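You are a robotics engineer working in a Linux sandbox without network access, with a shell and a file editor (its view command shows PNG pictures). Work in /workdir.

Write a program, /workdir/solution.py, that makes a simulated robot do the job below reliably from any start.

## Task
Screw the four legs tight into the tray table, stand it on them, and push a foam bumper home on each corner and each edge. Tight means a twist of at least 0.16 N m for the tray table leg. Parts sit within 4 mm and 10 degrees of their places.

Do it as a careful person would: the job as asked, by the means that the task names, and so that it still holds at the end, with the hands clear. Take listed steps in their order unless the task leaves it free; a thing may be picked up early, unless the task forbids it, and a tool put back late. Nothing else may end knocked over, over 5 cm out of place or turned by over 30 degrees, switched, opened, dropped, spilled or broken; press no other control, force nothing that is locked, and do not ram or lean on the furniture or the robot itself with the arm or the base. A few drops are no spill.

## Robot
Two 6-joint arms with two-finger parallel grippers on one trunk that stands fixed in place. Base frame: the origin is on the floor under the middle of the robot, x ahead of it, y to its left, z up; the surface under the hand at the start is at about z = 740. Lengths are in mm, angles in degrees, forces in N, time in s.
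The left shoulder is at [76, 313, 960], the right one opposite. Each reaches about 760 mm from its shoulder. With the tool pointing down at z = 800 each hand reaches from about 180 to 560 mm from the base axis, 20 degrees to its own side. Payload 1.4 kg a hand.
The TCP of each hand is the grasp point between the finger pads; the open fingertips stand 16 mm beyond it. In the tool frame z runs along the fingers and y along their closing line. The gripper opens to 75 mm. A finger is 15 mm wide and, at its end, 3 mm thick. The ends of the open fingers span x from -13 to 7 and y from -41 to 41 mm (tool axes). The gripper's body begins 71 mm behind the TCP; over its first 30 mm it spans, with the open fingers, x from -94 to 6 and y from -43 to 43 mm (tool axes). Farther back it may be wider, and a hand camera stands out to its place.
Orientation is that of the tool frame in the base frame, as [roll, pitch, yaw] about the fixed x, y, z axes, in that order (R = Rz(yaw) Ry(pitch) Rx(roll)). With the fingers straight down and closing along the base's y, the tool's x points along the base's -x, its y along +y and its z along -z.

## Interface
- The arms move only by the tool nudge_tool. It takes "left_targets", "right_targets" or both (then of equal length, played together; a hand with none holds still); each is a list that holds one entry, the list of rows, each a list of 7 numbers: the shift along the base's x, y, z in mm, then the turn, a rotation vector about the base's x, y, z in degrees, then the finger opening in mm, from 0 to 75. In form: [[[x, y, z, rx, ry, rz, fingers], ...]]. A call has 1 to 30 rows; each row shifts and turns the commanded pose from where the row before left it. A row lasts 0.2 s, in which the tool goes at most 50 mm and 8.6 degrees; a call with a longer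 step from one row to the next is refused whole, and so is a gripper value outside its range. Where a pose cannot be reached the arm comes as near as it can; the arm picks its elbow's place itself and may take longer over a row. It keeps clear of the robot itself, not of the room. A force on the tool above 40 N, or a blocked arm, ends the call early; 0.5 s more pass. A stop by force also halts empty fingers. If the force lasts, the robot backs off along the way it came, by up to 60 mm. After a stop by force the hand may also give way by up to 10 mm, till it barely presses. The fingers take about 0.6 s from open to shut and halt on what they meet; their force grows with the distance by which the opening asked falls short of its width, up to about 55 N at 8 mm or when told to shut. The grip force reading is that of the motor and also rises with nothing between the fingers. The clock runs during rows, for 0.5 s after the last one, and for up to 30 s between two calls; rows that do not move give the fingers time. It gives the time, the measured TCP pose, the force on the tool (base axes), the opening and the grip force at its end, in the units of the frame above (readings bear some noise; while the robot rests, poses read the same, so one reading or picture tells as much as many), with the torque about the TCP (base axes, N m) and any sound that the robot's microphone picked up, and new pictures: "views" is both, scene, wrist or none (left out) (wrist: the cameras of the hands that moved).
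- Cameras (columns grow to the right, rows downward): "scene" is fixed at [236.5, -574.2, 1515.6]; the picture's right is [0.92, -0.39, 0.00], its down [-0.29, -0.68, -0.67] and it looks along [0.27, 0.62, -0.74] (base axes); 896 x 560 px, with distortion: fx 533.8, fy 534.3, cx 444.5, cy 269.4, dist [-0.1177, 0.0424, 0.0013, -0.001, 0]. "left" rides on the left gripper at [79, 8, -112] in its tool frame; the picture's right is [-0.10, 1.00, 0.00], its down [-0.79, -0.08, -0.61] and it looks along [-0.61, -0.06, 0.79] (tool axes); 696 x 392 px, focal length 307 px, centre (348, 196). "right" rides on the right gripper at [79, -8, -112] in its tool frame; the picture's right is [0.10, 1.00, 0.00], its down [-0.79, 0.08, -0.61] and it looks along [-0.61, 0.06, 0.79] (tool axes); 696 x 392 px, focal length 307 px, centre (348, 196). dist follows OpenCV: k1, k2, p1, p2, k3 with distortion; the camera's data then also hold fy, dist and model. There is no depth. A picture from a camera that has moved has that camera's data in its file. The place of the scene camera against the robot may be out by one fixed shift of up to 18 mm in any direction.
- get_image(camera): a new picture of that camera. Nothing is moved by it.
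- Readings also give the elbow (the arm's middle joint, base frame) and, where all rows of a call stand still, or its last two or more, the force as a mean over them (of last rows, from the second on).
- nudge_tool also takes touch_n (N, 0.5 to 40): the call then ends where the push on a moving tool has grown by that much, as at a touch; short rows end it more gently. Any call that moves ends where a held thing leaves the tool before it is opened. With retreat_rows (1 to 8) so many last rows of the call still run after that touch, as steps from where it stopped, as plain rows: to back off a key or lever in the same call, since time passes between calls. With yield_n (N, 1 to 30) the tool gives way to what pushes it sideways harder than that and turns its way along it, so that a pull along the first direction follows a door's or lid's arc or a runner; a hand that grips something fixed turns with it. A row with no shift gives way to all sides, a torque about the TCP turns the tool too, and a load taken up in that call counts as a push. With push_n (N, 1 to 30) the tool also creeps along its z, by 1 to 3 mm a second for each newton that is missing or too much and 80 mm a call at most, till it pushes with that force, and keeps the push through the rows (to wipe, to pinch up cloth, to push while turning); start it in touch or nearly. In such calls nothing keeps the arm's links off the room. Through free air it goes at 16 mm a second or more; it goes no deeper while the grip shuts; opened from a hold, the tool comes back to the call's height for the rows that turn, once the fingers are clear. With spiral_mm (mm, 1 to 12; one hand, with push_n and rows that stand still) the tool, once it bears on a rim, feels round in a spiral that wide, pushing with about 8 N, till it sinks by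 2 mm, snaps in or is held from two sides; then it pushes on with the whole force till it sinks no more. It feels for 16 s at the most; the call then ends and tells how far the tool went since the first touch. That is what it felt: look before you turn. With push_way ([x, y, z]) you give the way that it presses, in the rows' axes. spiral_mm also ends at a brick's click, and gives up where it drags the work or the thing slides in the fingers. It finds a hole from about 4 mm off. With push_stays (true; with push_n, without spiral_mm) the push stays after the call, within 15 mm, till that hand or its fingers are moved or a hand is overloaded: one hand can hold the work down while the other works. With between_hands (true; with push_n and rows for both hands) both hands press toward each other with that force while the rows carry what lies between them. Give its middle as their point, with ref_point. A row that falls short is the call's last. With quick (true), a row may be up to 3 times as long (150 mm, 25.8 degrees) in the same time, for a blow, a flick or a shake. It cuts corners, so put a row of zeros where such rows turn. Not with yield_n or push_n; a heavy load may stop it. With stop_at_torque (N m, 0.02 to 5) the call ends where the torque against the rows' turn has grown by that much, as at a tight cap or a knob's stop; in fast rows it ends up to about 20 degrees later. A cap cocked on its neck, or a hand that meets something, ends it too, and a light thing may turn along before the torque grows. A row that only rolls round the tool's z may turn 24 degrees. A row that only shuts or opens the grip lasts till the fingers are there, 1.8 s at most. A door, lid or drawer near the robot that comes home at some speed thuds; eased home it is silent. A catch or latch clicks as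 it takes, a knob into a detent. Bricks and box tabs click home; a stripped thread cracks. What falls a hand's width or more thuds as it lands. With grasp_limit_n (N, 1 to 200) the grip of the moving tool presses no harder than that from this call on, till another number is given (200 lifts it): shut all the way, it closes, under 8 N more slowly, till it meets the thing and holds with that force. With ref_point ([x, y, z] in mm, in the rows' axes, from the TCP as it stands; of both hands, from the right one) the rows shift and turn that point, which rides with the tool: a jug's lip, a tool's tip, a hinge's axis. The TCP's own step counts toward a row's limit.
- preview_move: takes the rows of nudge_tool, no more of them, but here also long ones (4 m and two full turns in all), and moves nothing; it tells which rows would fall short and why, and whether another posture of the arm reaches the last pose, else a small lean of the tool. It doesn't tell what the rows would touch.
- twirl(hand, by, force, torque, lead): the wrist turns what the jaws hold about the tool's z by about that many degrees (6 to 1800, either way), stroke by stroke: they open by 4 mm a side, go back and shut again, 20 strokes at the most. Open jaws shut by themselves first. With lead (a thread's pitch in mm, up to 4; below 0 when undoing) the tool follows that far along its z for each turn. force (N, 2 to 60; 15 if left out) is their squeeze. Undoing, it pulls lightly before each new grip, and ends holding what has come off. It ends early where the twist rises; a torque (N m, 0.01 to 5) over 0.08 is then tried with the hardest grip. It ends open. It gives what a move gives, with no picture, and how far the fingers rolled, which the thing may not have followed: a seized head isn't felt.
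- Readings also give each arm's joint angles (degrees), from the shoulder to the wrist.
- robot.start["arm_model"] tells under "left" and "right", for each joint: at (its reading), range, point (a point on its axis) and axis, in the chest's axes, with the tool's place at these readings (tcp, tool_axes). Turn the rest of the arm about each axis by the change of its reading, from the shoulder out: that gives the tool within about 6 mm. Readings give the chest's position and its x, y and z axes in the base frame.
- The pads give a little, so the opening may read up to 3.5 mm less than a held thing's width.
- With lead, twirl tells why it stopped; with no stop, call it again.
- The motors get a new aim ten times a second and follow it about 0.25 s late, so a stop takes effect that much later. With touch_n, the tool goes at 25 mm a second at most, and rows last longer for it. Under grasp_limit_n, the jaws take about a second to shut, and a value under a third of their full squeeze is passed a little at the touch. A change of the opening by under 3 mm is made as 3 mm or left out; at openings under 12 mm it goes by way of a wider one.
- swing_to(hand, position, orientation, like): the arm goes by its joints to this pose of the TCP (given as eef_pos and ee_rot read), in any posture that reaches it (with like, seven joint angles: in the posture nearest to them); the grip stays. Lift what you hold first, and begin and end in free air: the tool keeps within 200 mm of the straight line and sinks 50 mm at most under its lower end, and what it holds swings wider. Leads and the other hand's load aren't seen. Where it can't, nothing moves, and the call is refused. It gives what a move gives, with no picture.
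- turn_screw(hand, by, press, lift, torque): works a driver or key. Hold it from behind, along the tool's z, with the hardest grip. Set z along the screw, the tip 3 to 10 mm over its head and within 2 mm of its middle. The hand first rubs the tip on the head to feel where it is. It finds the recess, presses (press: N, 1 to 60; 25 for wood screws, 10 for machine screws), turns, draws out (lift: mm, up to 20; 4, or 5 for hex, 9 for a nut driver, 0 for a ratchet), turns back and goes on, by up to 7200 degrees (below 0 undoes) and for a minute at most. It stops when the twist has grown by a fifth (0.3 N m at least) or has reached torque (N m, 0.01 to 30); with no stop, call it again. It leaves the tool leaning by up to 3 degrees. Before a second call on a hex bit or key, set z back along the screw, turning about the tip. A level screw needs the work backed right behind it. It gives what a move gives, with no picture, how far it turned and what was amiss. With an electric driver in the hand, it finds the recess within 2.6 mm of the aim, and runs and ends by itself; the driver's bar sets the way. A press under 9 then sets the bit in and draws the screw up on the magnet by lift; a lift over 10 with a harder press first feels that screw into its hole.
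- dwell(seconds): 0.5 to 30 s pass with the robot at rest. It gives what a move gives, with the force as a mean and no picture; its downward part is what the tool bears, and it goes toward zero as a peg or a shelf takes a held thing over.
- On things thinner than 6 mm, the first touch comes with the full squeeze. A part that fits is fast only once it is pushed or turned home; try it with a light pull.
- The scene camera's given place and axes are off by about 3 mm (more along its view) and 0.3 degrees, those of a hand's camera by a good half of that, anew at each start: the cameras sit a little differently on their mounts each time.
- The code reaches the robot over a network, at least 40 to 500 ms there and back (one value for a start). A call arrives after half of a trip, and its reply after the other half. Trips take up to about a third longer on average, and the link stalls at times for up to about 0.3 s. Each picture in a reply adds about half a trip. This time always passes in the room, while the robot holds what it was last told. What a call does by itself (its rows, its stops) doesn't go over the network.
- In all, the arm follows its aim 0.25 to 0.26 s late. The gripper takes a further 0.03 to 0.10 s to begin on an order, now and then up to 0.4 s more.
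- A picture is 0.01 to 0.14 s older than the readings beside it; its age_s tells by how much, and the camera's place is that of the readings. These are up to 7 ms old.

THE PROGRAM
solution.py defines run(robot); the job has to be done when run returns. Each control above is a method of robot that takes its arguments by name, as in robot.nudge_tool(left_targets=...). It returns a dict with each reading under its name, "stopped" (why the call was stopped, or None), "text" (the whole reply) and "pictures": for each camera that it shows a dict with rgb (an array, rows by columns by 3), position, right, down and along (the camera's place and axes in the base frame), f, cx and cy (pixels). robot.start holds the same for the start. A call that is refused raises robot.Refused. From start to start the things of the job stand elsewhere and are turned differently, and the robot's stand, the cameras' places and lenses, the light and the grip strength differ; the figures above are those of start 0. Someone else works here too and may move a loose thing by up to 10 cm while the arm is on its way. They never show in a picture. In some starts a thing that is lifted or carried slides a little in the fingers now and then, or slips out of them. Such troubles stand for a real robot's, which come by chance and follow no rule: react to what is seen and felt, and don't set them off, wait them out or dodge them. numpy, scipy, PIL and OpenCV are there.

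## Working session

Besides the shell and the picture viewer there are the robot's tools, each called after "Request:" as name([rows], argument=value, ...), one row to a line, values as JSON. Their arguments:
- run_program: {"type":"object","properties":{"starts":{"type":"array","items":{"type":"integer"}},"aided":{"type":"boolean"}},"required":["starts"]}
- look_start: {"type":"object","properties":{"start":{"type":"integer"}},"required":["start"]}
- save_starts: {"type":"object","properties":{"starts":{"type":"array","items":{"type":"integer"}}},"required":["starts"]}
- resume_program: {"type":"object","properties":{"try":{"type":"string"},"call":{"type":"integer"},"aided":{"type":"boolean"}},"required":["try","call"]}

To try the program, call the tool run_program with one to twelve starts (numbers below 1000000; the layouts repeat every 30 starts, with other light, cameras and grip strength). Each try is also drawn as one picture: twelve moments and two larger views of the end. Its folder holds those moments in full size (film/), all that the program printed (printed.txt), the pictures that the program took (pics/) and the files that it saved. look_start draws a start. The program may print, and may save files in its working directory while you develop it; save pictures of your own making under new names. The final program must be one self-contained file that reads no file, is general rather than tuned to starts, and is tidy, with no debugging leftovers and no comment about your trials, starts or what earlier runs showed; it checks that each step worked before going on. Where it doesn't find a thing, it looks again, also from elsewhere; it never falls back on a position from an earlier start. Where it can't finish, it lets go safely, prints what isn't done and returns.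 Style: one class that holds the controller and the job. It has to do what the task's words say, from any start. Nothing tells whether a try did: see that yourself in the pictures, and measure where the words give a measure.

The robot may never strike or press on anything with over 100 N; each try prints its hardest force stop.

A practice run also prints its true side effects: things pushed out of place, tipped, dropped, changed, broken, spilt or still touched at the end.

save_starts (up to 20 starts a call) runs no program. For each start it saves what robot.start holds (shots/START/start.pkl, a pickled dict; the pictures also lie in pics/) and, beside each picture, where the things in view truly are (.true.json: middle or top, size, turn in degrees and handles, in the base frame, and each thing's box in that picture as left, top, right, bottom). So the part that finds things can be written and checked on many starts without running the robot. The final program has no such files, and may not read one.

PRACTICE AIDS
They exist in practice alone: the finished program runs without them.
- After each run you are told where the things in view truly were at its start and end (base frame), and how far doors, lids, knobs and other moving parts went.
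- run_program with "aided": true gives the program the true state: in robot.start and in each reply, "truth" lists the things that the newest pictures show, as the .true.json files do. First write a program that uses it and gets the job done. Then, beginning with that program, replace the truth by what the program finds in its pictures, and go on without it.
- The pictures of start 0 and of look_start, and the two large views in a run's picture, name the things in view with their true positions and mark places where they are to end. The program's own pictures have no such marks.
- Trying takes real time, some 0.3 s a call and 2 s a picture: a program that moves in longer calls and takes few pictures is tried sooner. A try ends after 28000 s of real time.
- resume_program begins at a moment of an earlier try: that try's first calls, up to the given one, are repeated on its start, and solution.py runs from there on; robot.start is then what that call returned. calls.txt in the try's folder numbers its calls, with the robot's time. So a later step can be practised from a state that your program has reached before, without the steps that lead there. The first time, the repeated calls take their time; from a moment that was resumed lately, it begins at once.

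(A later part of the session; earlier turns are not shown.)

```bash
cd /workdir; cat src/g_legs.py; cat dev/harness.py dev/sim.py dev/mock.py
```

```text
    # -------------------------------------------------------------------------------------- legs

    def leg_grasps(self, name):
        """Grasps across a leg from all sides but below, in its frame, with their costs."""
        turns = spin(2, self.random.uniform(0, 360, 8000)) @ spin(1, self.random.uniform(0, 360, 8000))
        poses = self.place(name) @ turns
        turns = turns[(poses[:, 2, 2] < -0.3) & (np.abs(poses[:, 2, 1]) < 0.7)].repeat(8, 0)
        along = self.random.uniform(-52, 52, len(turns))
        grasps = shift(0, 0, along) @ turns
        depth = self.off_the_ground(name, grasps, GRASP_OPENING)
        behind = (LEG_HALF + along * np.sign(turns[:, 2, 2])) * np.abs(turns[:, 2, 2]) - depth
        costs = depth / 8 + 4 * (self.place(name) @ turns)[:, 2, 1] ** 2 + (along / 52) ** 4
        keep = (depth < 12) & (behind < 50)
        return (grasps @ shift(0, 0, -depth))[keep], costs[keep]

    def top_grasp(self, hand, name):
        """The best grasp from above on the foot of a standing leg, or None."""
        grasps = shift(0, 0, LEG_HALF - TOP_GRIP) @ pointing_down(np.arange(0, 360, 7.5))
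        costs = self.feasible(hand, (self.place(name) @ grasps)[:, None] @ WITHDRAWING, 0, LEG_OPENING, [name])
        return grasps[np.argmin(costs)] if np.isfinite(costs.min()) else None

    def stand_up(self, name, hand):
        """Stands a leg on its bored end near this hand, or lays it so that this can be done next."""
        grasps, costs = self.leg_grasps(name)
        turns = spin(2, np.arange(0, 360, 15))
        spots = self.resting_places(name, shift(0, 0, [LEG_HALF]), 28)
        distance = length((spots[:, :3, 3] - BASE[hand])[:, :2])
        spots, distance = (part[(distance > 260) & (distance < 480)] for part in (spots, distance))
        plan = self.plan_move(name, HANDS, grasps, costs + 3 * grasps[:, 2, 2] + 3, GRASP_OPENING,
                              (spots[:, None] @ turns).reshape(-1, 4, 4),
                              np.repeat(np.maximum(distance - 430, 0) / 30, len(turns)))
        if plan is None or plan.cost > 9:
            lying = self.resting_places(name, turns @ shift(0, 0, 15) @ spin(1, 90.9), 14)
            outward = (lying[:, :3, 3] - BASE["left"]) * [1, 1, 0]
            wishes = 3 * (1 + (unit(outward) * lying[:, :3, 2]).sum(1)) + np.abs(length(outward) - 430) / 60
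            rolled = (lying[:, None] @ turns).reshape(-1, 4, 4)
            plan = self.plan_move(name, HANDS, grasps, costs, GRASP_OPENING, rolled,
                                  wishes.repeat(len(turns))) or plan
        if plan is None:
            return False
        self.pick_up(plan.hand, name, plan.grasp, GRASP_OPENING, 30)
        self.set_down(plan.hand, plan.target, GRASP_OPENING)
        return True

    def stud(self, index):
        return carry(self.place("tray"), STUDS)[index]

    def over_stud(self, hand, index, height, rolls):
        """Tool poses that point down at a stud from this height, at these rolls about it."""
        stud = self.stud(index)
        return shift(*stud + height * Z) @ pointing_down(heading(stud - BASE[hand]) + rolls)

    def bore(self, name, index):
        """Where the bored end of a leg is, as seen from the foot of a stud."""
        return (self.place(name) @ shift(0, 0, -LEG_HALF))[:3, 3] - self.stud(index)

    def set_on_stud(self, hand, name, index):
        """Takes a standing leg by its foot and taps it down on a stud till it slips over."""
        def lowered_to(height):
            poses = self.holding(hand, shift(*self.stud(index)) @ shift(0, 0, LEG_HALF + np.asarray(height)))
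            turn = heading(self.stud(index) - BASE[hand]) + 70 - heading(-poses[..., :3, 0])
            return shift(*self.stud(index)) @ spin(2, turn) @ shift(*-self.stud(index)) @ poses

        self.pick_up(hand, name, self.top_grasp(hand, name), LEG_OPENING, 29)
        self.travel(hand, self.joints_for(hand, lowered_to(34)), hold=2)
        rings = [(0, 4), (1.4, 6), (2.7, 10)]
        for rings in (rings[:2], rings):
            self.check_hold(hand)
            correction, way = np.zeros(3), lowered_to([36, 36, 27, 18, 8.5])
            for spot in (radius * spin(2, 360 * i / count)[:3, 0] for radius, count in rings for i in range(count)):
                path = self.joints_for(hand, shift(*spot + correction) @ way)
                path[:, 4:], path[:2, 0] = self.arms[hand].aim[4:], path[:2, 0] + [-1.2, -0.6]
                self.drive({hand: path}, 0.22, 1, {hand: 0})
                miss = self.bore(name, index)
                if miss[2] < 12.5:
                    self.glide(hand, shift(0, 0, 1 - miss[2]) @ self.place(hand), 0.2, 1)
                    if self.bore(name, index)[2] < 10:
                        self.seat(name, index, shift(*STUDS[index] + (LEG_HALF + 5) * Z))
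                        self.things[name].turned = 0
                        return
                correction[:2] += 0.8 * np.clip(spot - miss, -6, 6)[:2]
            self.glide(hand, lowered_to(28), 0.3)
        raise RuntimeError(f"the {name} didn't find its stud")

    def seat(self, name, index, pose):
        """From now on a part has this pose on the tray."""
        self.put(name, self.place("tray") @ pose, np.zeros(6))
        thing = self.things[name]
        thing.pose, thing.parent, thing.seat = pose, "tray", index
        self.loosen(name, (0.3, 0.3, 1.5, 0.3, 0.3, 0.3))

    def twist_felt(self, hand):
        return self.reply[hand + "_ft_torque"][2]

    def screw_in(self, hand, name):
        """Turns a leg down its stud, the last of it in small steps, till it bears well over the twist asked."""
        leg = self.things[name]

        def turning(first, last, height=-1.5):
            return self.over_stud(hand, leg.seat, 2 * LEG_HALF - TOP_GRIP + 2 + height,
                                  np.linspace(first, last, int(abs(last - first) / 8) + 2)[1:])

        rolls = np.arange(110, -111, -5.0)
        rolls = rolls[slack(self.joints_for(hand, self.over_stud(hand, leg.seat, 110, rolls))) > 2]
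        if len(rolls) < 18:
            raise RuntimeError(f"the {name} is out of reach")
        self.park(OTHER[hand])
        roll = wrapped(heading(-self.place(hand)[:3, 0]) - heading(self.stud(leg.seat) - BASE[hand]))
        self.clasp(hand, name, 29, 28)
        twist = 0
        for step in range(90):
            if roll - rolls[-1] < 12:
                self.glide(hand, turning(roll, rolls[0], 1), 2.2, 1, fingers=(LEG_OPENING, 0))
                roll = rolls[0]
                if abs(self.arms[hand].width - 28) > 4:
                    self.things[name].lost = leg.turned < 300
                    raise RuntimeError(f"the {hand} hand lost the {name}")
            turn = min(max(THREAD - 35 - leg.turned, 5 if twist > 0.12 else 11), roll - rolls[-1])
            leg = self.things[name]
            leg.turned, roll = leg.turned + turn, roll - turn
            self.exert({hand: (turning(roll + turn, roll), np.zeros(3))}, 2 if turn > 12 else 0.7)
            twist = self.twist_felt(hand)
            if twist > 0.33 and turn < 12:
                self.seat(name, leg.seat, shift(*STUDS[leg.seat] + (LEG_HALF + 0.3) * Z))
                self.done.add(name)
                break
            if twist > 0.2 and turn >= 12:
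                leg.turned = max(leg.turned, THREAD)
        self.release(hand, LEG_OPENING)
        self.loosen("tray", (3, 3, 0, 0, 0, 1.5))

    def reachable_studs(self, motion=np.eye(4)):
        """For each stud its nearer hand, and how far beyond that hand's reach it lies."""
        studs = carry(motion @ self.place("tray"), STUDS)
        distances = np.array([length((studs - BASE[hand])[..., :2]) for hand in HANDS])
        return distances.argmin(0), np.maximum(distances.min(0) - 462, 0)

    def next_leg_step(self):
        """Does whatever brings the legs nearer to being tight on their studs."""
        nearer, beyond = self.reachable_studs()
        for name in LEGS:
            index = self.things[name].seat
            if index is not None and name not in self.done:
                hand = HANDS[nearer[index]]
                self.reach(hand, name, self.top_grasp(hand, name), LEG_OPENING)
                return self.screw_in(hand, name)
        taken = [self.things[name].seat for name in LEGS]
        loose = [name for name in LEGS if self.things[name].seat is None]
        studs = sorted((index for index in range(4) if index not in taken and beyond[index] == 0),
                       key=lambda index: (-nearer[index], -self.stud(index)[0]))
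        if not studs:
            return self.shift_tray()
        for index in studs:
            hand = HANDS[nearer[index]]
            for name in loose:
                if self.place(name)[2, 2] > 0.97 and self.top_grasp(hand, name) is not None:
                    self.set_on_stud(hand, name, index)
                    return self.screw_in(hand, name)
        slab = placed_spheres(self.place("tray"), SHAPES["tray"].spheres)
        loose.sort(key=lambda name: self.place(name)[0, 3] / 3 + between(self.spheres_of([name]), slab))
        for name in loose:
            self.confirm(name)
            if self.stand_up(name, HANDS[nearer[studs[0]]]):
                return None
        raise RuntimeError("no loose leg is within reach")

    # ------------------------------------------------------------------------ moving the whole tray

    def table_parts(self):
        return ["tray"] + self.riders("tray")

    def plan_both_hands(self, parts, ways, costs, motions, opening):
        """The best ways, one for each hand, on which the hands hold two parts of the table and keep apart."""
        options = []
        for hand, name in zip(HANDS, parts):
            others = [part for part in self.table_parts() if part != name or name == "tray"]
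            totals = self.feasible(hand, ways[hand], costs[hand], opening, [name], 3, carried=(others, motions))
            best = np.argsort(totals)[:min(24, np.isfinite(totals).sum())]
            if not len(best):
                return None
            spheres = self.spheres_at(hand, self.joints_for(hand, ways[hand][best]), opening)
            options.append((best, totals[best], spheres[..., 2 * len(FINGER_SPHERES):, :]))
        (left, left_costs, left_spheres), (right, right_costs, right_spheres) = options
        gaps = between(left_spheres[:, None], right_spheres[None]).min(-1)
        totals = np.where(gaps > 12, left_costs[:, None] + right_costs + 40 / np.maximum(gaps, 1), np.inf)
        i, j = np.unravel_index(np.argmin(totals), totals.shape)
        if not np.isfinite(totals[i, j]):
            return None
        return SimpleNamespace(parts=parts, motions=motions, opening=opening, cost=totals[i, j],
                               ways={"left": ways["left"][left[i]], "right": ways["right"][right[j]]})

    def take_table(self, plan, width, squeeze):
        """Each hand grips its part; the first two poses of its way lead in to the grasp."""
        grasps = {hand: inverse(self.place(name)) @ plan.ways[hand][1] for hand, name in zip(HANDS, plan.parts)}
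        for hand, name in zip(HANDS, plan.parts):
            self.reach(hand, name, grasps[hand], plan.opening, inverse(plan.ways[hand][1]) @ plan.ways[hand][0])
            self.clasp(hand, name, width, squeeze)

    def shift_tray(self):
        """Slides the tray by two of its legs to where the free studs are in reach and it lies across."""
        tray, board = self.place("tray"), self.place("board")
        taken = [self.things[name].seat for name in LEGS]
        skew = wrapped(90 - heading(tray[:3, 0]), 180)
        turns = np.r_[skew * np.array([0, 0.33, 0.67, 1]), skew - 180 * np.sign(skew)]
        x, y, turn = grid(np.arange(max(board[0, 3] - 130, 330), 440, 15), board[1, 3] + np.arange(-120, 121, 15), turns)
        share = np.linspace(0, 1, 7)
        motions = (shift(np.outer(x - tray[0, 3], share), np.outer(y - tray[1, 3], share), 0) @ shift(*tray[:3, 3])
                   @ spin(2, np.outer(turn, share)) @ shift(*-tray[:3, 3]))
        free = [index for index in range(4) if index not in taken]
        beyond = self.reachable_studs(shift(8, 0, 0) @ motions[:, -1])[1][:, free]
        rim = np.concatenate([block(np.linspace(-153, 153, 14), (-103, 103), [6]),
                              block((-153, 153), np.linspace(-103, 103, 10), [6])])
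        rim = placed_spheres(motions[:, 1:] @ tray, np.c_[rim, np.full(len(rim), 12)])
        gaps = self.gap_from([name for name in self.things if name not in self.table_parts()], rim).min(-1)
        costs = ((beyond > 0).sum(1) * 3 + beyond.sum(1) / 20 + np.abs(wrapped(turn - skew, 180)) / 8
                 + np.maximum(12 - gaps, 0) / 4 + length(np.c_[x - tray[0, 3], y - tray[1, 3]]) / 100)
        mounted = [name for name in LEGS if name in self.done]
        pairs = sorted(((a, b) for a in mounted for b in mounted if a != b),
                       key=lambda pair: self.place(pair[1])[1, 3] - self.place(pair[0])[1, 3])[:3]
        order = np.argsort(costs)
        for goal in np.r_[order[:4], order[4:200:10]]:
            steps = np.concatenate([motions[goal, :1], motions[goal], motions[goal, -1:]])
            for legs in pairs:
                ways, leanings = {}, {}
                for hand, name in zip(HANDS, legs):
                    yaw, lean = grid(np.arange(0, 360, 15), np.arange(-30, 51, 10))
                    grasps = self.place(name) @ shift(0, 0, LEG_HALF - TOP_GRIP) @ pointing_down(yaw, lean)
                    ways[hand], leanings[hand] = steps @ grasps[:, None], np.abs(lean) / 25
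                    ways[hand][:, [0, -1]] = ways[hand][:, [0, -1]] @ WITHDRAWING[1]
                plan = self.plan_both_hands(legs, ways, leanings, steps, LEG_OPENING)
                if plan:
                    return self.drag(plan)
        raise RuntimeError("the tray can't be slid into reach")

    def drag(self, plan):
        """Slides the tray along by two legs, pulling as hard as its friction asks."""
        self.take_table(plan, 29, 10)
        motions = plan.motions[1:-1]
        tray, starts = self.place("tray"), np.array([self.place(hand)[:3, 3] for hand in HANDS])
        corners = carry(motions @ tray, block((-120, 120), (-85, 85), [0]))
        rubbing = unit(np.diff(corners, axis=0)) * TRAY_FRICTION / 4
        grips = carry(motions[1:], starts)
        span, middle = grips[:, 0] - grips[:, 1], grips.mean(1, keepdims=True)
        couple = np.cross(np.cross(corners[1:] - middle, rubbing).sum(1) * Z, span) / length(span)[:, None] ** 2
        self.exert({hand: (motions[1:] @ self.place(hand), rubbing.sum(1) / 2 + SIDE[hand] * couple)
                    for hand in HANDS}, 0.3, 2)
        self.relax(*HANDS)
        ends = np.array([self.place(hand)[:3, 3] for hand in HANDS])
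        turn = spin(2, heading(ends[0] - ends[1]) - heading(starts[0] - starts[1]))
        self.things["tray"].pose = shift(*ends.mean(0)[:2], 0) @ turn @ shift(*-starts.mean(0)[:2], 0) @ tray
        self.loosen("tray", (5, 5, 0, 0, 0, 2.5))
        for hand in HANDS:
            self.release(hand, LEG_OPENING + 10)
        self.confirm("tray")



# ---- development harness
import pickle as _pickle, time as _time, traceback as _tb, signal as _signal, base64 as _b64, zlib as _zlib
np.set_printoptions(precision=1, suppress=True, linewidth=200)
_LOG = open('log.txt', 'w')
def L(*a):
    print(f'[{_REC.n} {_REC.t:.0f}]', *a, file=_LOG, flush=True)
class _Rec:
    def __init__(s, robot, n=0):
        s.r = robot; s.n = n; s.t = 0; s.Refused = robot.Refused; s.start = robot.start; s.calls = []; s.truth = None; s.t0 = _time.time()
    def __getattr__(s, name):
        def call(**k):
            if s.n > MAX_CALLS or _time.time() - s.t0 > MAX_WALL: raise SystemExit('too long')
            try: d = getattr(s.r, name)(**k)
            except s.Refused as e:
                L('REFUSED', name, e); raise
            s.n += 1; s.t = d.get('time', s.t)
            if d.get('pictures'): s.truth = d.get('truth')
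            e = {a: b for a, b in d.items() if a != 'pictures'}; e['n'] = s.n; e['call'] = (name, k)
            e['pictures'] = {c: {a: b for a, b in p.items() if a != 'rgb'} for c, p in d.get('pictures', {}).items()}
            s.calls.append(e)
            if d.get('stopped'): L('STOPPED', d['stopped'])
            for line in d.get('text', '').split('\n'):
                if any(w in line.lower() for w in ('sound', 'heard', 'click', 'thud', 'crack')): L('SOUND', line)
            return d
        return call
def _state(a):
    return dict(cov=a.cov, arms={h: dict(vars(x)) for h, x in a.arms.items()}, things={n: dict(vars(x)) for n, x in a.things.items()},
                extra={k: v for k, v in vars(a).items() if k not in ('cov', 'arms', 'things', 'robot', 'views', 'reply', 'trace', 'marks')})
def _load(a, st):
    a.cov = st['cov']; a.arms = {h: SimpleNamespace(**x) for h, x in st['arms'].items()}
    a.things = {n: SimpleNamespace(**x) for n, x in st['things'].items()}; a.done = set(); a.pushes = dict.fromkeys(BUMPERS, 0); vars(a).update(st['extra'])
def _short(n): return n[0] + n[1] + n[-1]
_NAMES = {'tray': 'tray table top', 'leg': 'tray table leg', 'corner bumper': 'corner bumper', 'long bumper': 'long edge bumper', 'short bumper': 'short edge bumper'}
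def _centre(kind, M):
    return carry(M, np.array([{'tray': (0, 0, 8), 'leg': (0, 0, 0), 'corner bumper': (12.9, 12.9, 0)}.get(kind, (0, 4, 0))], float))[0]
class Dev(Assembler):
    def __init__(s, robot):
        super().__init__(robot); s.trace = []; s.marks = {}
    def errs(s, names=None):
        out = {}
        if not _REC.truth: return out
        for n in names or s.things:
            k = s.things[n].kind; T = [t for t in _REC.truth if t['name'] == _NAMES.get(k)]
            if T:
                B = [t for t in _REC.truth if 'board' in t['name']]; c = _centre(k, s.place(n))
                if B: b = s.place('board'); c = carry(inverse(b), c[None])[0] + [*B[0]['centre'][:2], 746]
                t = min(T, key=lambda t: length(c - t['centre'])); out[_short(n)] = (c - t['centre'], t['yaw'], t['tilt'])
        return out
    def absorb(s, view):
        H = s.place(view.hand); sup = super().absorb(view); d = difference(s.place(view.hand), H)
        L('  look', view.hand, 'innov', round(length(d[:3]), 1), round(length(d[3:]), 2), ' '.join(f'{_short(n)}:{x.pixels:.0f}/{x.share:.2f}/{x.worst:.2f}' + '!' * s.things[n].lost for n, x in sup.items() if x.pixels > 30 and (x.worst < .6 or s.things[n].parent in HANDS)),
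          *[f'{k}{e}' for k, e in s.errs([n for n in sup if s.things[n].parent in HANDS] or ['board']).items()])
        st = _state(s); st.pop('cov'); s.trace.append((_REC.n, view.hand, _pickle.dumps(st)))
        return sup
    def search(s, name, views, *a, **k):
        r = super().search(name, views, *a, **k)
        L('  search', name, r, *([s.place(name)[:3, 3], s.place(name)[:3, 2].round(1), heading(s.place(name)[:3, 0]).round(0)] if r else [])); return r
    def note(s, name, score, ev, sup):
        L('    cand', name, round(float(score), 2), round(ev), s.place(name)[:3, 3], s.place(name)[:3, 2], s.place(name)[:3, 1], ' '.join(f'{x.pixels:.0f}/{x.share:.2f}' for x in sup))
    def settle(s, hand, *a, **k):
        n = _REC.n; r = super().settle(hand, *a, **k); L('  settle', hand, round(r, 2), 'calls', _REC.n - n); return r
    def grip(s, hand, opening, **k):
        r = super().grip(hand, opening, **k); L('  grip', hand, round(opening, 1), '->', r, s.reply[hand + '_finger_force']); return r
    def plan_move(s, name, *a, **k):
        r = super().plan_move(name, *a, **k)
        L('  plan', name, *([r.hand, round(r.cost, 1), 'slant', round(np.arccos(-r.grasp[2, 2]) / RAD), 'at', r.grasp[:3, 3], 'to', r.target[:3, 3], r.target[:3, 2]] if r else [None])); return r
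    def twist_felt(s, hand):
        r = super().twist_felt(hand); L('  twist', r, 'lag', s.arms[hand].lag, s.truth_near(s.place(hand)[:3, 3])); return r
    def bore(s, name, index):
        r = super().bore(name, index); L('  bore', r, s.truth_near(s.place(name)[:3, 3])); return r
    def truth_near(s, p, word='leg'):
        T = [t for t in getattr(s, 'reply', {}).get('truth') or [] if isinstance(t, dict) and word in t['name']]
        return min([(t['centre'], t['yaw'], t['tilt']) for t in T], key=lambda t: length(p - t[0])) if T else ''
    def mark(s, tag):
        L('MARK', tag); s.marks[_REC.n] = _pickle.dumps(_state(s))
    def show(s, tag, hand):
        d = s.reply; arm = s.arms[hand]
        L(tag, hand, 'p', s.place(hand)[:3, 3], 'q', arm.joints, 'lag', arm.lag, 'F', d[hand + '_ft_force'], d[hand + '_ft_torque'], 'w', arm.width)
def _traced(name):
    def method(s, *a, **k):
        s.mark(name + ' ' + ' '.join(str(x) for x in a if isinstance(x, (str, int)))); t = _time.process_time()
        try: return getattr(Assembler, name)(s, *a, **k)
        except RuntimeError as e:
            L('FAILED', name, e); raise
    setattr(Dev, name, method)
for _n in ('find','stand_up','set_on_stud','screw_in','tighten','shift_tray','drag','pick_up','set_down','turn_over','tip_onto_edge','tip_onto_feet','rake','fit_bumper','push_home','spin_table','recover'):
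    if hasattr(Assembler, _n): _traced(_n)
MAX_CALLS, MAX_WALL, RESUME = 4000, 3600, None
def run(robot):
    global _REC
    def stop(*a): raise SystemExit('watchdog')
    try: _signal.signal(_signal.SIGVTALRM, stop); _signal.setitimer(_signal.ITIMER_VIRTUAL, 2400, 5)
    except Exception: pass
    _REC = _Rec(robot, RESUME[0] if RESUME else 0)
    if RESUME:
        a = Dev.__new__(Dev); a.robot = _REC; a.views = []; a.trace = []; a.marks = {}; _load(a, _pickle.loads(_zlib.decompress(_b64.b64decode(RESUME[1]))))
    else: a = Dev(_REC)
    try: main(a)
    except BaseException:
        L(_tb.format_exc()); print(_tb.format_exc()[-700:])
    a.mark('end')
    _pickle.dump(dict(calls=_REC.calls, trace=a.trace, marks=a.marks, start={k: v for k, v in robot.start.items()}), open('trace.pkl', 'wb'))
    print('calls', _REC.n, 'time', _REC.t, 'cpu', round(_time.process_time()), 'wall', round(_time.time() - _REC.t0))
def _pf(s, names, index):
    r = Assembler.plan_fitting(s, names, index); seat = s.seat_frame(s.things[names[0]].kind, index)
    L('  fitting', index, seat[:2, 3], *([r.name, r.hand, round(r.cost, 1), 'at', r.entry.grasp[:3, 3], r.entry.grasp[:3, 2], 'q', s.joints_for(r.hand, seat @ r.entry.poses[-1] @ r.entry.grasp).round(), 'hold', (s.place('tray') @ r.hold)[:3, 3].round()] if r else [None])); return r
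Dev.plan_fitting = _pf
def _pp(s, name, index, pose, *a):
    r = Assembler.plan_push(s, name, index, pose, *a)
    if not a or not r: L('  pushing', name, index, *([r.hand, round(r.cost, 1), 'at', r.touch[:3, 3], r.touch[:3, 2], 'slant', round(r.slant, 2), 'q', s.joints_for(r.hand, s.seat_frame(s.things[name].kind, index) @ r.touch).round(), 'hold', (s.place('tray') @ r.hold)[:3, 3].round()] if r else [None]))
    return r
Dev.plan_push = _pp
"""sim.py MAIN state...   (state: start number of /tmp/sv, or run:call) kinematic dry run without pictures"""
exec(open('/workdir/dev/lib.py').read())
VERB='-v' in sys.argv
import collections
class Fake:
    class Refused(Exception): pass
    def __init__(s,a): s.a=a
    def __getattr__(s,name):
        def call(**k):
            _REC.n+=1;_REC.t+=.6;d=collections.defaultdict(lambda:[0,0,0]);d['stopped']=None;d['text']=''
            if _REC.n>3000: raise SystemExit('too many calls')
            for h in HANDS:
                arm=s.a.arms[h];d[h+'_joint angles']=to_readings(h,arm.aim);d[h+'_grip_width']=max(arm.opening,s.a.fake_width.get(h,0) if arm.opening<1 else 0)
                for r in k.get(h+'_targets',[[]])[0]: assert max(length(np.array(r[:3]))/50,length(np.array(r[3:6]))/8.6)<=(3 if k.get('quick') else 1),r
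            _REC.t+=.2*max(len(k.get(h+'_targets',[[]])[0]) for h in HANDS)
            return d
        return call
class Sim(Dev):
    def look(s,hand):
        s.pics+=1;_REC.n+=1;_REC.t+=1.1
        return {n:SimpleNamespace(pixels=300,share=1,worst=1) for n in s.things}
    def pictures(s,*hands):
        s.pics+=len(hands);_REC.n+=1;_REC.t+=1.1;return list(hands)
    def absorb(s,view): return {n:SimpleNamespace(pixels=300,share=1,worst=1) for n in s.things}
    def survey(s): pass
    def clasp(s,hand,name,width,*a,**k):
        s.fake_width[hand]=width-1;return super().clasp(hand,name,width,*a,**k)
    def learn_friction(s,*a): pass
def sim_state(x):
    a=Sim.__new__(Sim);a.views=[];a.trace=[];a.marks={}
    if ':' in x: r,n=x.split(':');_load(a,pickle.loads(run_of(r)['marks'][int(n)]))
    else: _load(a,pickle.load(open(f'/workdir/dev/sv/sv{x}.pkl','rb')))
    a.robot=Fake(a);a.pics=0;a.fake_width={h:x.width for h,x in a.arms.items() if x.held}
    for arm in a.arms.values(): arm.size=(392,696);arm.focal=307;arm.centre=np.array([347.5,195.5])
    return a
_REC=SimpleNamespace(n=0,t=0,truth=None)
if os.path.exists('/workdir/dev/simx.py'): exec(open('/workdir/dev/simx.py').read())
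if __name__=='__main__' and sys.argv[0].endswith('sim.py'):
    exec(open(f'/workdir/dev/{sys.argv[1]}.py').read())
    for x in [x for x in sys.argv[2:] if x!='-v']:
        a=sim_state(x);_REC.n=_REC.t=0;t=time.time()
        try: main(a)
        except BaseException: print(_tb.format_exc()[-900:])
        print('==',x,'calls',_REC.n,'pics',a.pics,'t',round(_REC.t),'cpu',round(time.time()-t),flush=True)
import sys,pickle,json,numpy as np,time,os,signal
sys.path.insert(0,'/workdir/dev')
from plib import fk,ik,canon,uncanon,mat,rpy,Rot
class Mock:
    class Refused(Exception): pass
    def __init__(s,n):
        s.start=pickle.load(open(f'/workdir/shots/{n}/start.pkl','rb'));th={}
        for c in('scene','left','right'):
            for t in json.load(open(f'/workdir/shots/{n}/pics/000_{c}.true.json'))['things']: th[t['name'],tuple(t['centre'])]=t
        s.start['truth']=list(th.values());s.d=dict(s.start);s.n=0
        s.P={h:(np.array(s.d[h+'_eef_pos']),mat(s.d[h+'_ee_rot'])) for h in('left','right')}
    def rep(s,pics=False):
        s.n+=1;d=dict(s.d);d['time']=s.n
        for h,(p,R) in s.P.items():
            q=ik(h,p,R);d[h+'_eef_pos']=list(p);d[h+'_ee_rot']=list(rpy(R));d[h+'_mean force']=[0,0,0]
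            if q is not None: d[h+'_joint angles']=uncanon(h,q)
        if not pics: d['pictures']={}
        return d
    def nudge_tool(s,views=None,**k):
        for h in('left','right'):
            for r in k.get(h+'_targets',[[]])[0]:
                assert np.linalg.norm(r[:3])<=50 and np.linalg.norm(r[3:6])<=8.6 and 0<=r[6]<=75,r
                p,R=s.P[h];s.P[h]=(p+r[:3],Rot.from_rotvec(r[3:6],degrees=True).as_matrix()@R);s.d[h+'_grip_width']=r[6]
            assert len(k.get(h+'_targets',[[]])[0])<=30
        return s.rep(views)
    def swing_to(s,hand,position,orientation,like=None): s.P[hand]=(np.array(position),mat(orientation));return s.rep()
    def get_image(s,camera): return dict(stopped=None,text='',truth=s.start['truth'],pictures={camera:s.start['pictures'][camera]})
    def __getattr__(s,n): return lambda **k:s.rep()
if __name__=='__main__':
    os.makedirs('/tmp/mock',exist_ok=True);os.chdir('/tmp/mock');g={'__name__':'sol'};exec(open('/workdir/solution.py').read(),g)
    for n in sys.argv[1:]: m=Mock(int(n));t=time.time();g['run'](m);print('MOCK DONE calls',m.n,'cpu',time.time()-t)
```

```bash
cd /workdir; cat dev/lib.py dev/ed.py dev/simx.py dev/m_b3.py dev/m_b5.py lg.sh build.py; ls dev/sv runs | head -80
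```

```text
import sys,pickle,json,time,glob,os
os.chdir('/tmp')
src=''.join(open(f).read() for f in sorted(glob.glob('/workdir/src/[a-y]_*.py')))+open('/workdir/dev/harness.py').read()
exec(src)
os.chdir('/workdir')
def L(*a): 
    if VERB: print(*a)
VERB=False
def run_of(r): return pickle.load(open(f'/workdir/runs/{r}/trace.pkl','rb'))
def with_pics(r,d):
    files=sorted(glob.glob(f'/workdir/runs/{r}/pics/*_*.png'))
    byhand={h:[f for f in files if f.endswith(h+'.png') and not os.path.basename(f).startswith('000')] for h in HANDS+('scene',)}
    for c in d['calls']:
        for h,p in c['pictures'].items():
            if byhand[h]: p['file']=byhand[h].pop(0)
    return d
def rgb_of(p): return cv2.imread(p['file'])[...,::-1].copy()
class Replay:
    class Refused(Exception): pass
    def __init__(s,r):
        s.d=with_pics(r,run_of(r));s.start=s.d['start'];s.i=0
    def __getattr__(s,name):
        def call(**k):
            c=dict(s.d['calls'][s.i]);s.i+=1
            assert c['call'][0]==name
            c['pictures']={h:dict(p,rgb=rgb_of(p)) for h,p in c['pictures'].items()}
            return c
        return call
def state_at(d,n,pick=None):
    a=Dev.__new__(Dev);a.views=[];a.trace=[];a.marks={};_load(a,pickle.loads(d['marks'][n]));return a
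def all_truth(d,upto=10**9):
    T={}
    for c in [d['start']]+[c for c in d['calls'] if c['n']<=upto]:
        for t in c.get('truth') or []: T[t['name'],tuple(np.round(np.array(t['centre'])/8))]=t
    return list(T.values())
def compare(a,T):
    B=[t for t in T if 'board' in t['name']][0];b=a.place('board');Bt=shift(*B['centre'][:2],746)@spin(2,wrapped(B['yaw']+90,180));out=[]
    for n in PARTS+['leaflet']:
        if n not in a.things or a.things[n].lost: out.append(f'{_short(n)}:MISSING');continue
        k=a.things[n].kind;M=Bt@inverse(b)@a.place(n);c=_centre(k,M)
        if k=='leaflet': c=M[:3,3]+[0,0,133]
        TT=[t for t in T if t['name']==_NAMES.get(k,'tray table leaflet')]
        if not TT: continue
        t=min(TT,key=lambda t:length(c-t['centre']));e=c-t['centre']
        if k=='leg':
            tilt=np.degrees(np.arccos(M[2,2]));ang=wrapped(heading(M[:3,2])-t['yaw']+90) if 10<t['tilt']<170 else 0
            out.append(f"{_short(n)}:{e[0]:.0f},{e[1]:.0f},{e[2]:.0f}/{tilt-t['tilt']:.0f}")
        elif k in('long bumper','short bumper'):
            if length(e)>2.5 or M[1,1]<.99: out.append(f"{_short(n)}:{e.round(0)} slot {M[:3,1].round(1)}")
        elif length(e)>(2.5 if k!='leaflet' else 12): out.append(f"{_short(n)}:{e.round(0)}")
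    return ' '.join(out)+f" board {(b[:2,3]-Bt[:2,3]).round(0)}"
def overlay(a,view,rgb,sc=2):
    im=cv2.resize(np.clip(rgb[...,::-1]*1.2,0,255).astype(np.uint8),None,fx=sc,fy=sc,interpolation=cv2.INTER_CUBIC)
    cam=a.camera(view.hand)
    for name,(P,n,col,sp,by) in a.outlines(view,[k for k,t in a.things.items() if not t.lost]).items():
        px=project(view,cam,carry(a.place(name),P));d,f=find_edges(view,px,n,col,by,np.full(len(P),2.6))
        for u,ok in zip(px,f&(np.abs(d)<1.6)): cv2.circle(im,(int((u[0]+.5)*sc),int((u[1]+.5)*sc)),1,(0,255,0) if ok else (0,0,255),-1)
    return im
import sys
def sub(f,a,b,n=1):
    p='/workdir/'+f;s=open(p).read()
    assert s.count(a)>=1,(f,a[:60])
    assert n==0 or s.count(a)==n,(f,a[:60],s.count(a))
    open(p,'w').write(s.replace(a,b))
def method(f,name,text):
    """replaces a method (or a function, if name starts with a dot) by text"""
    import re
    p='/workdir/'+f;s=open(p).read();ind='' if name[0]=='.' else '    ';name=name.lstrip('.')
    m=re.search(r'^'+ind+r'def '+name+r'\(.*?\n(?=\n+'+(r'\S' if not ind else r' {0,4}\S')+r'|\Z)',s if s.endswith('\n') else s+'\n',re.S|re.M);assert m,name
    open(p,'w').write(s[:m.start()]+(text.strip('\n')+'\n' if text.strip() else '')+s[m.end()+(0 if text.strip() else 1):])
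def _tw(s,hand): return 0.4*(s.things[s.arms[hand].held].turned>1440)
Sim.twist_felt=_tw
def main(a):
    import itertools
    T0=a.place('tray')
    for x,y,yaw in eval(os.environ['TP']):
        a.things['tray'].pose=shift(x,y,T0[2,3])@spin(2,yaw)@spin(0,180)
        for n in EDGES+CORNERS+['leaflet','board']: a.things[n].pose[:2,3]=[2000,0]
        out=[]
        for kind in SEATS:
            for i in range(len(SEATS[kind])):
                best=None
                for h in HANDS:
                    c=a.seat_costs(h,kind,i,[])
                    if np.isfinite(c.min()):
                        g=BUMPER_GRASPS[kind][0][np.argmin(c)];L(kind,i,h,a.seat_frame(kind,i)[:2,3],c.min(),np.isfinite(c).sum(),a.wrist_load(h,a.seat_frame(kind,i)@g,a.seat_frame(kind,i)[:3,:3]@INWARD[kind]*25));p=a.plan_hold(h,kind+' 1',i,g)
                        if p is not None and (best is None or c.min()<best[0]): best=(c.min(),h[0],c.min(),np.isfinite(c).sum())
                out.append(f'{best[1]}{best[2]:.1f}/{best[3]}' if best else '-----')
        print(x,y,yaw,out)
def main(a):
    a.leave_on_rim('left',1)
    for i in range(24):
        if a.done>=set(BUMPERS): break
        a.mark('step');a.next_bumper_step()
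#!/bin/bash
# lg.sh RUN [from] : condensed log
cat /workdir/runs/$1*/log.txt | grep -v -E "^ +(File|return|~|\^|self|a\.|try)" | cut -c1-${W:-230}
"""build.py [final | MAIN [run call]]"""
import sys,glob,pickle,zlib,base64
src=''.join(open(f).read() for f in sorted(glob.glob('/workdir/src/[a-y]_*.py')))
if sys.argv[1]=='final': src+=open('/workdir/src/z_run.py').read()
else:
    src+=open('/workdir/dev/harness.py').read()+open(f'/workdir/dev/{sys.argv[1]}.py').read()
    if len(sys.argv)>2:
        n=int(sys.argv[3]);m=pickle.load(open(f'/workdir/runs/{sys.argv[2]}/trace.pkl','rb'))['marks'][n]
        src+=f'\nRESUME=({n},{base64.b64encode(zlib.compress(m))!r})\n'
compile(src,'solution.py','exec');open('/workdir/solution.py','w').write(src);print(len(src.split('\n')),'lines')
dev/sv:
sv0.pkl
sv1.pkl
sv12.pkl
sv14.pkl
sv16.pkl
sv17.pkl
sv19.pkl
sv22.pkl
sv25.pkl
sv5.pkl
sv8.pkl
sv9.pkl

runs:
002_start1
004_start0
005_start16
005_start22
006_start16
006_start22
007_start0
007_start1
007_start12
007_start14
007_start16
007_start17
007_start19
007_start22
007_start25
007_start5
007_start8
007_start9
008_start22
009_start22
010_start22
011_start22
012_start22
013_start22
014_start22
015_start22
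016_start22
017_start22
018_start22
019_start22
020_start22
021_start22
022_start22
023_start22
024_start22
025_start22
026_start22
027_start22
028_start22
029_start22
030_start22
031_start22
032_start22
033_start22
034_start22
035_start22
036_start22
037_start22
038_start22
039_start22
```

```bash
cd /workdir; cat src/b_pictures.py
```

```text
# ------------------------------------------------------------------------------------- pictures

# What the right camera sees of its own gripper, shut and open; the left one sees the mirror image.
GRIPPER_OUTLINES = (
    ([[347, 154], [352, 154], [352, 180], [350, 300], [472, 305], [480, 320], [492, 348],
      [480, 392], [275, 392], [258, 320], [272, 266], [334, 187]],
     [[263, 147], [270, 149], [270, 176], [252, 293], [335, 299], [341, 310], [340, 338],
      [330, 392], [160, 388], [102, 310], [143, 251], [237, 179]]),
    ([[347, 154], [348, 180], [348, 340], [400, 381], [435, 298], [427, 273], [365, 189], [352, 154]],
     [[427, 161], [422, 180], [423, 340], [496, 383], [566, 305], [548, 280], [458, 198], [432, 161]]),
    ([[182, 329], [484, 344], [499, 392], [165, 392], [167, 367]],) * 2)


# For the colour that is expected (rows) and the colour that is seen (columns): whether an outline
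# can be told between them, and how much it speaks for a thing being there.
BORDERS = np.array([[0, 0, 0, 0, 0, 0, 0],
                    [1, 0, 0, 0, 0, 0, 0],
                    [1, 1, 0, 1, 1, 1, 0],
                    [1, 1, 1, 0, 1, 1, 0],
                    [1, 1, 1, 1, 0, 1, 0],
                    [1, 1, 1, 1, 1, 0, 0]], bool)
WORTH = np.array([[0, 0, 0, 0, 0, 0, 0],
                  [-1.5, 1, 0.3, 0.3, 0.3, 0, 0],
                  [-1.5, -1.5, 1, -1.5, -0.3, -0.3, 0],
                  [-1.5, -1.5, 0, 1, 0.3, 0, 0],
                  [-1.5, -1.5, -0.3, -0.6, 1, -0.2, 0],
                  [-1.5, -1.5, -0.3, -1.5, -0.2, 1, 0]])


def chroma(rgb):
    """The logarithms of red and of blue over green, and the brightness."""
    smooth = cv2.GaussianBlur(rgb.astype(np.float32), (0, 0), 1.0) + 4
    return np.log(smooth[..., ::2] / smooth[..., 1:2]), smooth[..., 1]


def board_colour(rgb):
    """The chroma and brightness of the work board: the bluest of the large areas in view."""
    tint, green = chroma(rgb)
    counts = np.histogram2d(*tint[green > 30].T, bins=120, range=((-0.6, 0.6),) * 2)[0]
    counts = ndimage.gaussian_filter(counts, 1.2)
    tops = (counts == ndimage.maximum_filter(counts, 5)) & (counts > 0.05 * counts.max())
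    peaks = np.argwhere(tops) * 0.01 - 0.595
    peak = peaks[np.argmax(2 * peaks[:, 1] - peaks[:, 0])]
    return peak, np.median(green[length(tint - peak) < 0.04])


def classify(rgb, reference):
    tint, green = chroma(rgb)
    red, blue = np.moveaxis(tint - reference[0], -1, 0)
    colours = np.full(red.shape, PLAIN, np.uint8)
    colours[(green < 0.9 * reference[1]) & (blue > -0.2)] = DARK
    colours[(blue - red > -0.1) & (red < 0.05) & (red > -0.12)] = BLUE
    colours[(red < -0.15) & (blue < -0.08)] = FOAM
    wooden = (red - blue > 0.62) & (red > 0.18)
    colours[wooden] = WOOD
    colours[wooden & (red > 0.357) & (red > 0.15 - 0.33 * blue)] = LEG_WOOD
    return colours


def gripper_mask(hand, width, size):
    mask = np.zeros(size, np.uint8)
    for shut, wide in GRIPPER_OUTLINES:
        outline = np.array(shut) + np.subtract(wide, shut) * width / 75
        if hand == "left":
            outline[:, 0] = size[1] - 1 - outline[:, 0]
        cv2.fillPoly(mask, [outline.round().astype(np.int32)], 1)
    return cv2.dilate(mask, np.ones((13, 13), np.uint8)) > 0


def project(view, camera, points):
    local = carry(inverse(camera), points)
    return view.focal * local[..., :2] / np.maximum(local[..., 2:], 1) + view.centre


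def rays(view, camera, pixels):
    return np.c_[(pixels - view.centre) / view.focal, np.ones(len(pixels))] @ camera[:3, :3].T


def sample(image, pixels, smooth=True, border=0):
    """The image's values at any array of pixel positions."""
    flat = np.clip(pixels, -9, 9999).reshape(-1, 2).astype(np.float32)
    padded = np.concatenate([flat, np.zeros((-len(flat) % 1024 + 1024, 2), np.float32)])
    values = cv2.remap(image, padded.reshape(-1, 1024, 2), None,
                       cv2.INTER_LINEAR if smooth else cv2.INTER_NEAREST, borderValue=border)
    return values.reshape(len(padded), -1)[:len(flat)].reshape(pixels.shape[:-1] + image.shape[2:])


def colours_at(view, pixels):
    return sample(view.colours, pixels, smooth=False, border=HIDDEN)


def find_edges(view, pixels, normals, colours, beyond, reach):
    """How far along each normal its colour really ends, and whether such an end was found."""
    span = int(reach.max()) + 4
    steps = np.arange(-span, span + 1.0)
    seen = colours_at(view, pixels[:, None] + normals[:, None] * steps[:, None])
    any_wood = np.isin(colours, (WOOD, LEG_WOOD)) & ~np.isin(beyond, (WOOD, LEG_WOOD))
    seen = np.where(any_wood[:, None] & np.isin(seen, (WOOD, LEG_WOOD)), colours[:, None], seen)
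    inside = (seen == colours[:, None]).astype(float)
    outside = BORDERS[colours[:, None], seen]
    end = len(steps) - 4
    score = sum(inside[:, 4 - k:end - k] + outside[:, 4 + k:end + k] for k in (1, 2, 3)) / 6
    away = np.abs(steps[4:-4]) / reach[:, None]
    score[away > 1] = 0
    best = np.argmax(score - 0.15 * away, 1)
    found = score[np.arange(len(best)), best] > 0.8
    distance = steps[4:-4][best]
    for _ in range(2):
        across = distance[:, None] + np.arange(-3, 3.1, 0.5)
        shades = sample(view.shades, pixels[:, None] + normals[:, None] * across[..., None])
        beyond = shades[:, -2:].mean(1, keepdims=True)
        contrast = shades[:, :2].mean(1, keepdims=True) - beyond
        share = ((shades - beyond) * contrast).sum(2) / ((contrast ** 2).sum(2) + 1e-6)
        distance = distance + np.clip(share, 0, 1)[:, 2:-2].sum(1) / 2 - 2.25
    return distance + EDGE_BIAS[colours], found


def entry_depth(piece, origin, directions):
    """How far along each ray it enters a convex piece; infinite where it misses."""
    depth = np.full(len(directions), np.inf)
    near = length(np.cross(unit(directions), piece.middle - origin)) < piece.radius
    if near.any():
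        slope = directions[near] @ piece.planes[:, :3].T + 1e-12
        meets = -(piece.planes[:, :3] @ origin + piece.planes[:, 3]) / slope
        enter = np.where(slope < 0, meets, 0).max(1)
        depth[near] = np.where(enter < np.where(slope > 0, meets, np.inf).min(1), enter, np.inf)
    return depth


def silhouette(view, camera, shape, pose):
    """The points of a thing's outline: local place, image normal, colour, length in pixels."""
    samples, eye = shape.samples, inverse(pose) @ camera
    sight = eye[:3, 3] - samples[:, 0]
    facing = np.einsum("nkj,nj->nk", samples[:, 2:4], sight) > 0
    keep = (facing[:, 0] != facing[:, 1]) & (sight @ eye[:3, 2] < -25)
    points, along, outward = samples[keep, 0], samples[keep, 1], samples[keep, 4]
    colours = shape.colours[keep]
    pixels = project(view, eye, points)
    tangent = (project(view, eye, points + 0.01 * along) - pixels) * 100
    normals = unit(tangent[:, ::-1] * [1, -1])
    normals *= np.sign(((project(view, eye, points + 0.01 * outward) - pixels) * normals).sum(1))[:, None]
    keep = ((colours_at(view, pixels + 3 * normals) != HIDDEN)
            & (colours_at(view, pixels - 3 * normals) != HIDDEN))
    return points[keep], normals[keep], colours[keep], np.minimum(length(tangent[keep]), 8)


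def agreement(normals, spans, matched):
    """An outline's length in pixels, its matched share, and that share in the worst direction."""
    angle = np.arange(8) * np.pi / 8
    weights = spans[:, None] * (normals @ [np.cos(angle), np.sin(angle)]) ** 2
    return SimpleNamespace(pixels=spans.sum(), share=spans @ matched / spans.sum(),
                           worst=((matched @ weights + 6) / (weights.sum(0) + 6)).min())


def seeds(views, kind, height):
    """Spots over the desk where the views show a kind's main colour."""
    if kind.spacing > 24:
        spots = np.stack(grid(np.arange(280, 1000, 20), np.arange(-300, 400, 20)), -1)
        return np.c_[spots, np.full(len(spots), height)]
    cells = [np.zeros((0, 2))]
    for view in views:
        solid_colour = ndimage.binary_erosion(view.colours == kind.colours[0], iterations=2)
        pixels = np.argwhere(solid_colour[::3, ::3])[:, ::-1] * 3.0
        directions, origin = rays(view, view.camera, pixels), view.camera[:3, 3]
        directions = directions[directions[:, 2] < -0.1]
        spots = (origin + directions * (height - origin[2]) / directions[:, 2:])[:, :2]
        cells.append(np.round(spots[(np.abs(spots - [560, 50]) < [440, 720]).all(1)] / kind.spacing))
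    spots = np.unique(np.concatenate(cells), axis=0) * kind.spacing
    return np.c_[spots, np.full(len(spots), height)]


def match(views, kind, poses, strictness=1.0, every=1):
    """For each pose, how much the views speak for a thing of this kind there, and how much shows."""
    points, expected = carry(poses, kind.probes[:len(kind.probes) // every]), kind.probe_colours
    table = np.where(WORTH < 0, WORTH * strictness, WORTH).astype(np.float32)
    worth = count = 0
    for view in views:
        local = carry(inverse(view.camera), points.reshape(-1, 3)).reshape(points.shape).astype(np.float32)
        pixels = view.focal * local[..., :2] / np.maximum(local[..., 2:], 1) + view.centre.astype(np.float32)
        seen = colours_at(view, pixels)
        seen[(sample(view.depths, pixels / 4 - 0.375, smooth=False) < local[..., 2] - 8)
             | (local[..., 2] < 20)] = HIDDEN
        worth = worth + table[expected[:seen.shape[-1]], seen].mean(-1)
        count = count + (seen != HIDDEN).mean(-1)
    return worth, count


def distinct(poses, scores, count, apart, is_round):
    """The indices of the best poses, with those left out that lie near a better one."""
    marks = np.concatenate([poses[:, :3, 3], 40 * poses[:, :3, 2 if is_round else 1]], -1)
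    chosen, scores = [], scores.copy()
    while len(chosen) < count and np.isfinite(scores.max()):
        chosen.append(np.argmax(scores))
        scores[np.abs(marks - marks[chosen[-1]]).max(1) < apart] = -np.inf
    return chosen


def best_matches(views, kind, starts, spread, random):
    """Refines the most promising of the starting poses; gives a few of them with their scores."""
    def merit(poses, strictness, every=1):
        worth, shown = match(views, kind, poses, strictness, every)
        return worth / (shown + (1.5 if kind.spacing < 20 else 20))

    poses, is_round = starts, kind is SHAPES["leg"]
    scores = np.concatenate([merit(part, 0.4, 2) for part in np.array_split(starts, len(starts) // 3000 + 1)])
    for share, keep, count, strictness in ((1, 60, 30, 0.5), (1, 30, 50, 0.8), (0.7, 16, 70, 1),
                                           (0.5, 8, 90, 1), (0.3, 6, 90, 1), (0.15, 4, 90, 1)):
        tries = np.repeat(poses[distinct(poses, scores, keep, 1.5 * kind.spacing, is_round), None], count, 1)
        steps = random.normal(size=tries.shape[:2] + (6,)) * spread * share
        steps[:, 0] = 0
        turns = Rotation.from_rotvec(steps[..., 3:].reshape(-1, 3), degrees=True).as_matrix()
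        tries[..., :3, :3] = turns.reshape(-1, count, 3, 3) @ tries[..., :3, :3]
        tries[..., :3, 3] += steps[..., :3]
        scores = merit(tries, strictness)
        poses, scores = tries[np.arange(len(tries)), scores.argmax(1)], scores.max(1)
    chosen = distinct(poses, scores, 3, kind.spacing, is_round)
    poses = poses[[i for i in chosen if scores[i] > 0.7 * scores.max()]]
    worth, shown = match(views, kind, poses)
    return poses, worth / (shown + 0.4)


def slot_contrast(views, pose, half):
    """How much darker the middle of an edge bumper's slot side is than its lips."""
    contrasts = []
    for view in views:
        x = np.linspace(-0.85, 0.85, 15) * half
        points = carry(pose, block(x, [FOAM_LIP - 2], (-11, 0, 11))).reshape(-1, 3, 3)
        pixels, sight = project(view, view.camera, points), view.camera[:3, 3] - points[:, 1]
        hidden = sample(view.depths, (pixels - 1.5) / 4, smooth=False) < (
            (points - view.camera[:3, 3]) @ view.camera[:3, 2] - 12)
        seen = ((unit(sight) @ pose[:3, 1] > 0.45) & ~hidden[:, 1]
                & (colours_at(view, pixels) == FOAM)[:, 1:].any(1) & (colours_at(view, pixels) != HIDDEN).all(1))
        light = np.log(sample(view.light, pixels[seen]) + 4)
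        contrasts += list(light[:, ::2].mean(1) - light[:, 1])
    return np.median(contrasts) if len(contrasts) > 5 else 0.25


def slot_turned_right(views, pose, half):
    """An edge bumper's outline hardly tells where its slot is, but the shadow in the slot does."""
    middle = shift(0, (FOAM_LIP - FOAM_BACK) / 2, 0)
    poses = pose @ middle @ spin(0, [0, 180, 90, 270]) @ inverse(middle)
    return max(poses, key=lambda turned: slot_contrast(views, turned, half) - 0.1 * abs(turned[2, 1]))
```

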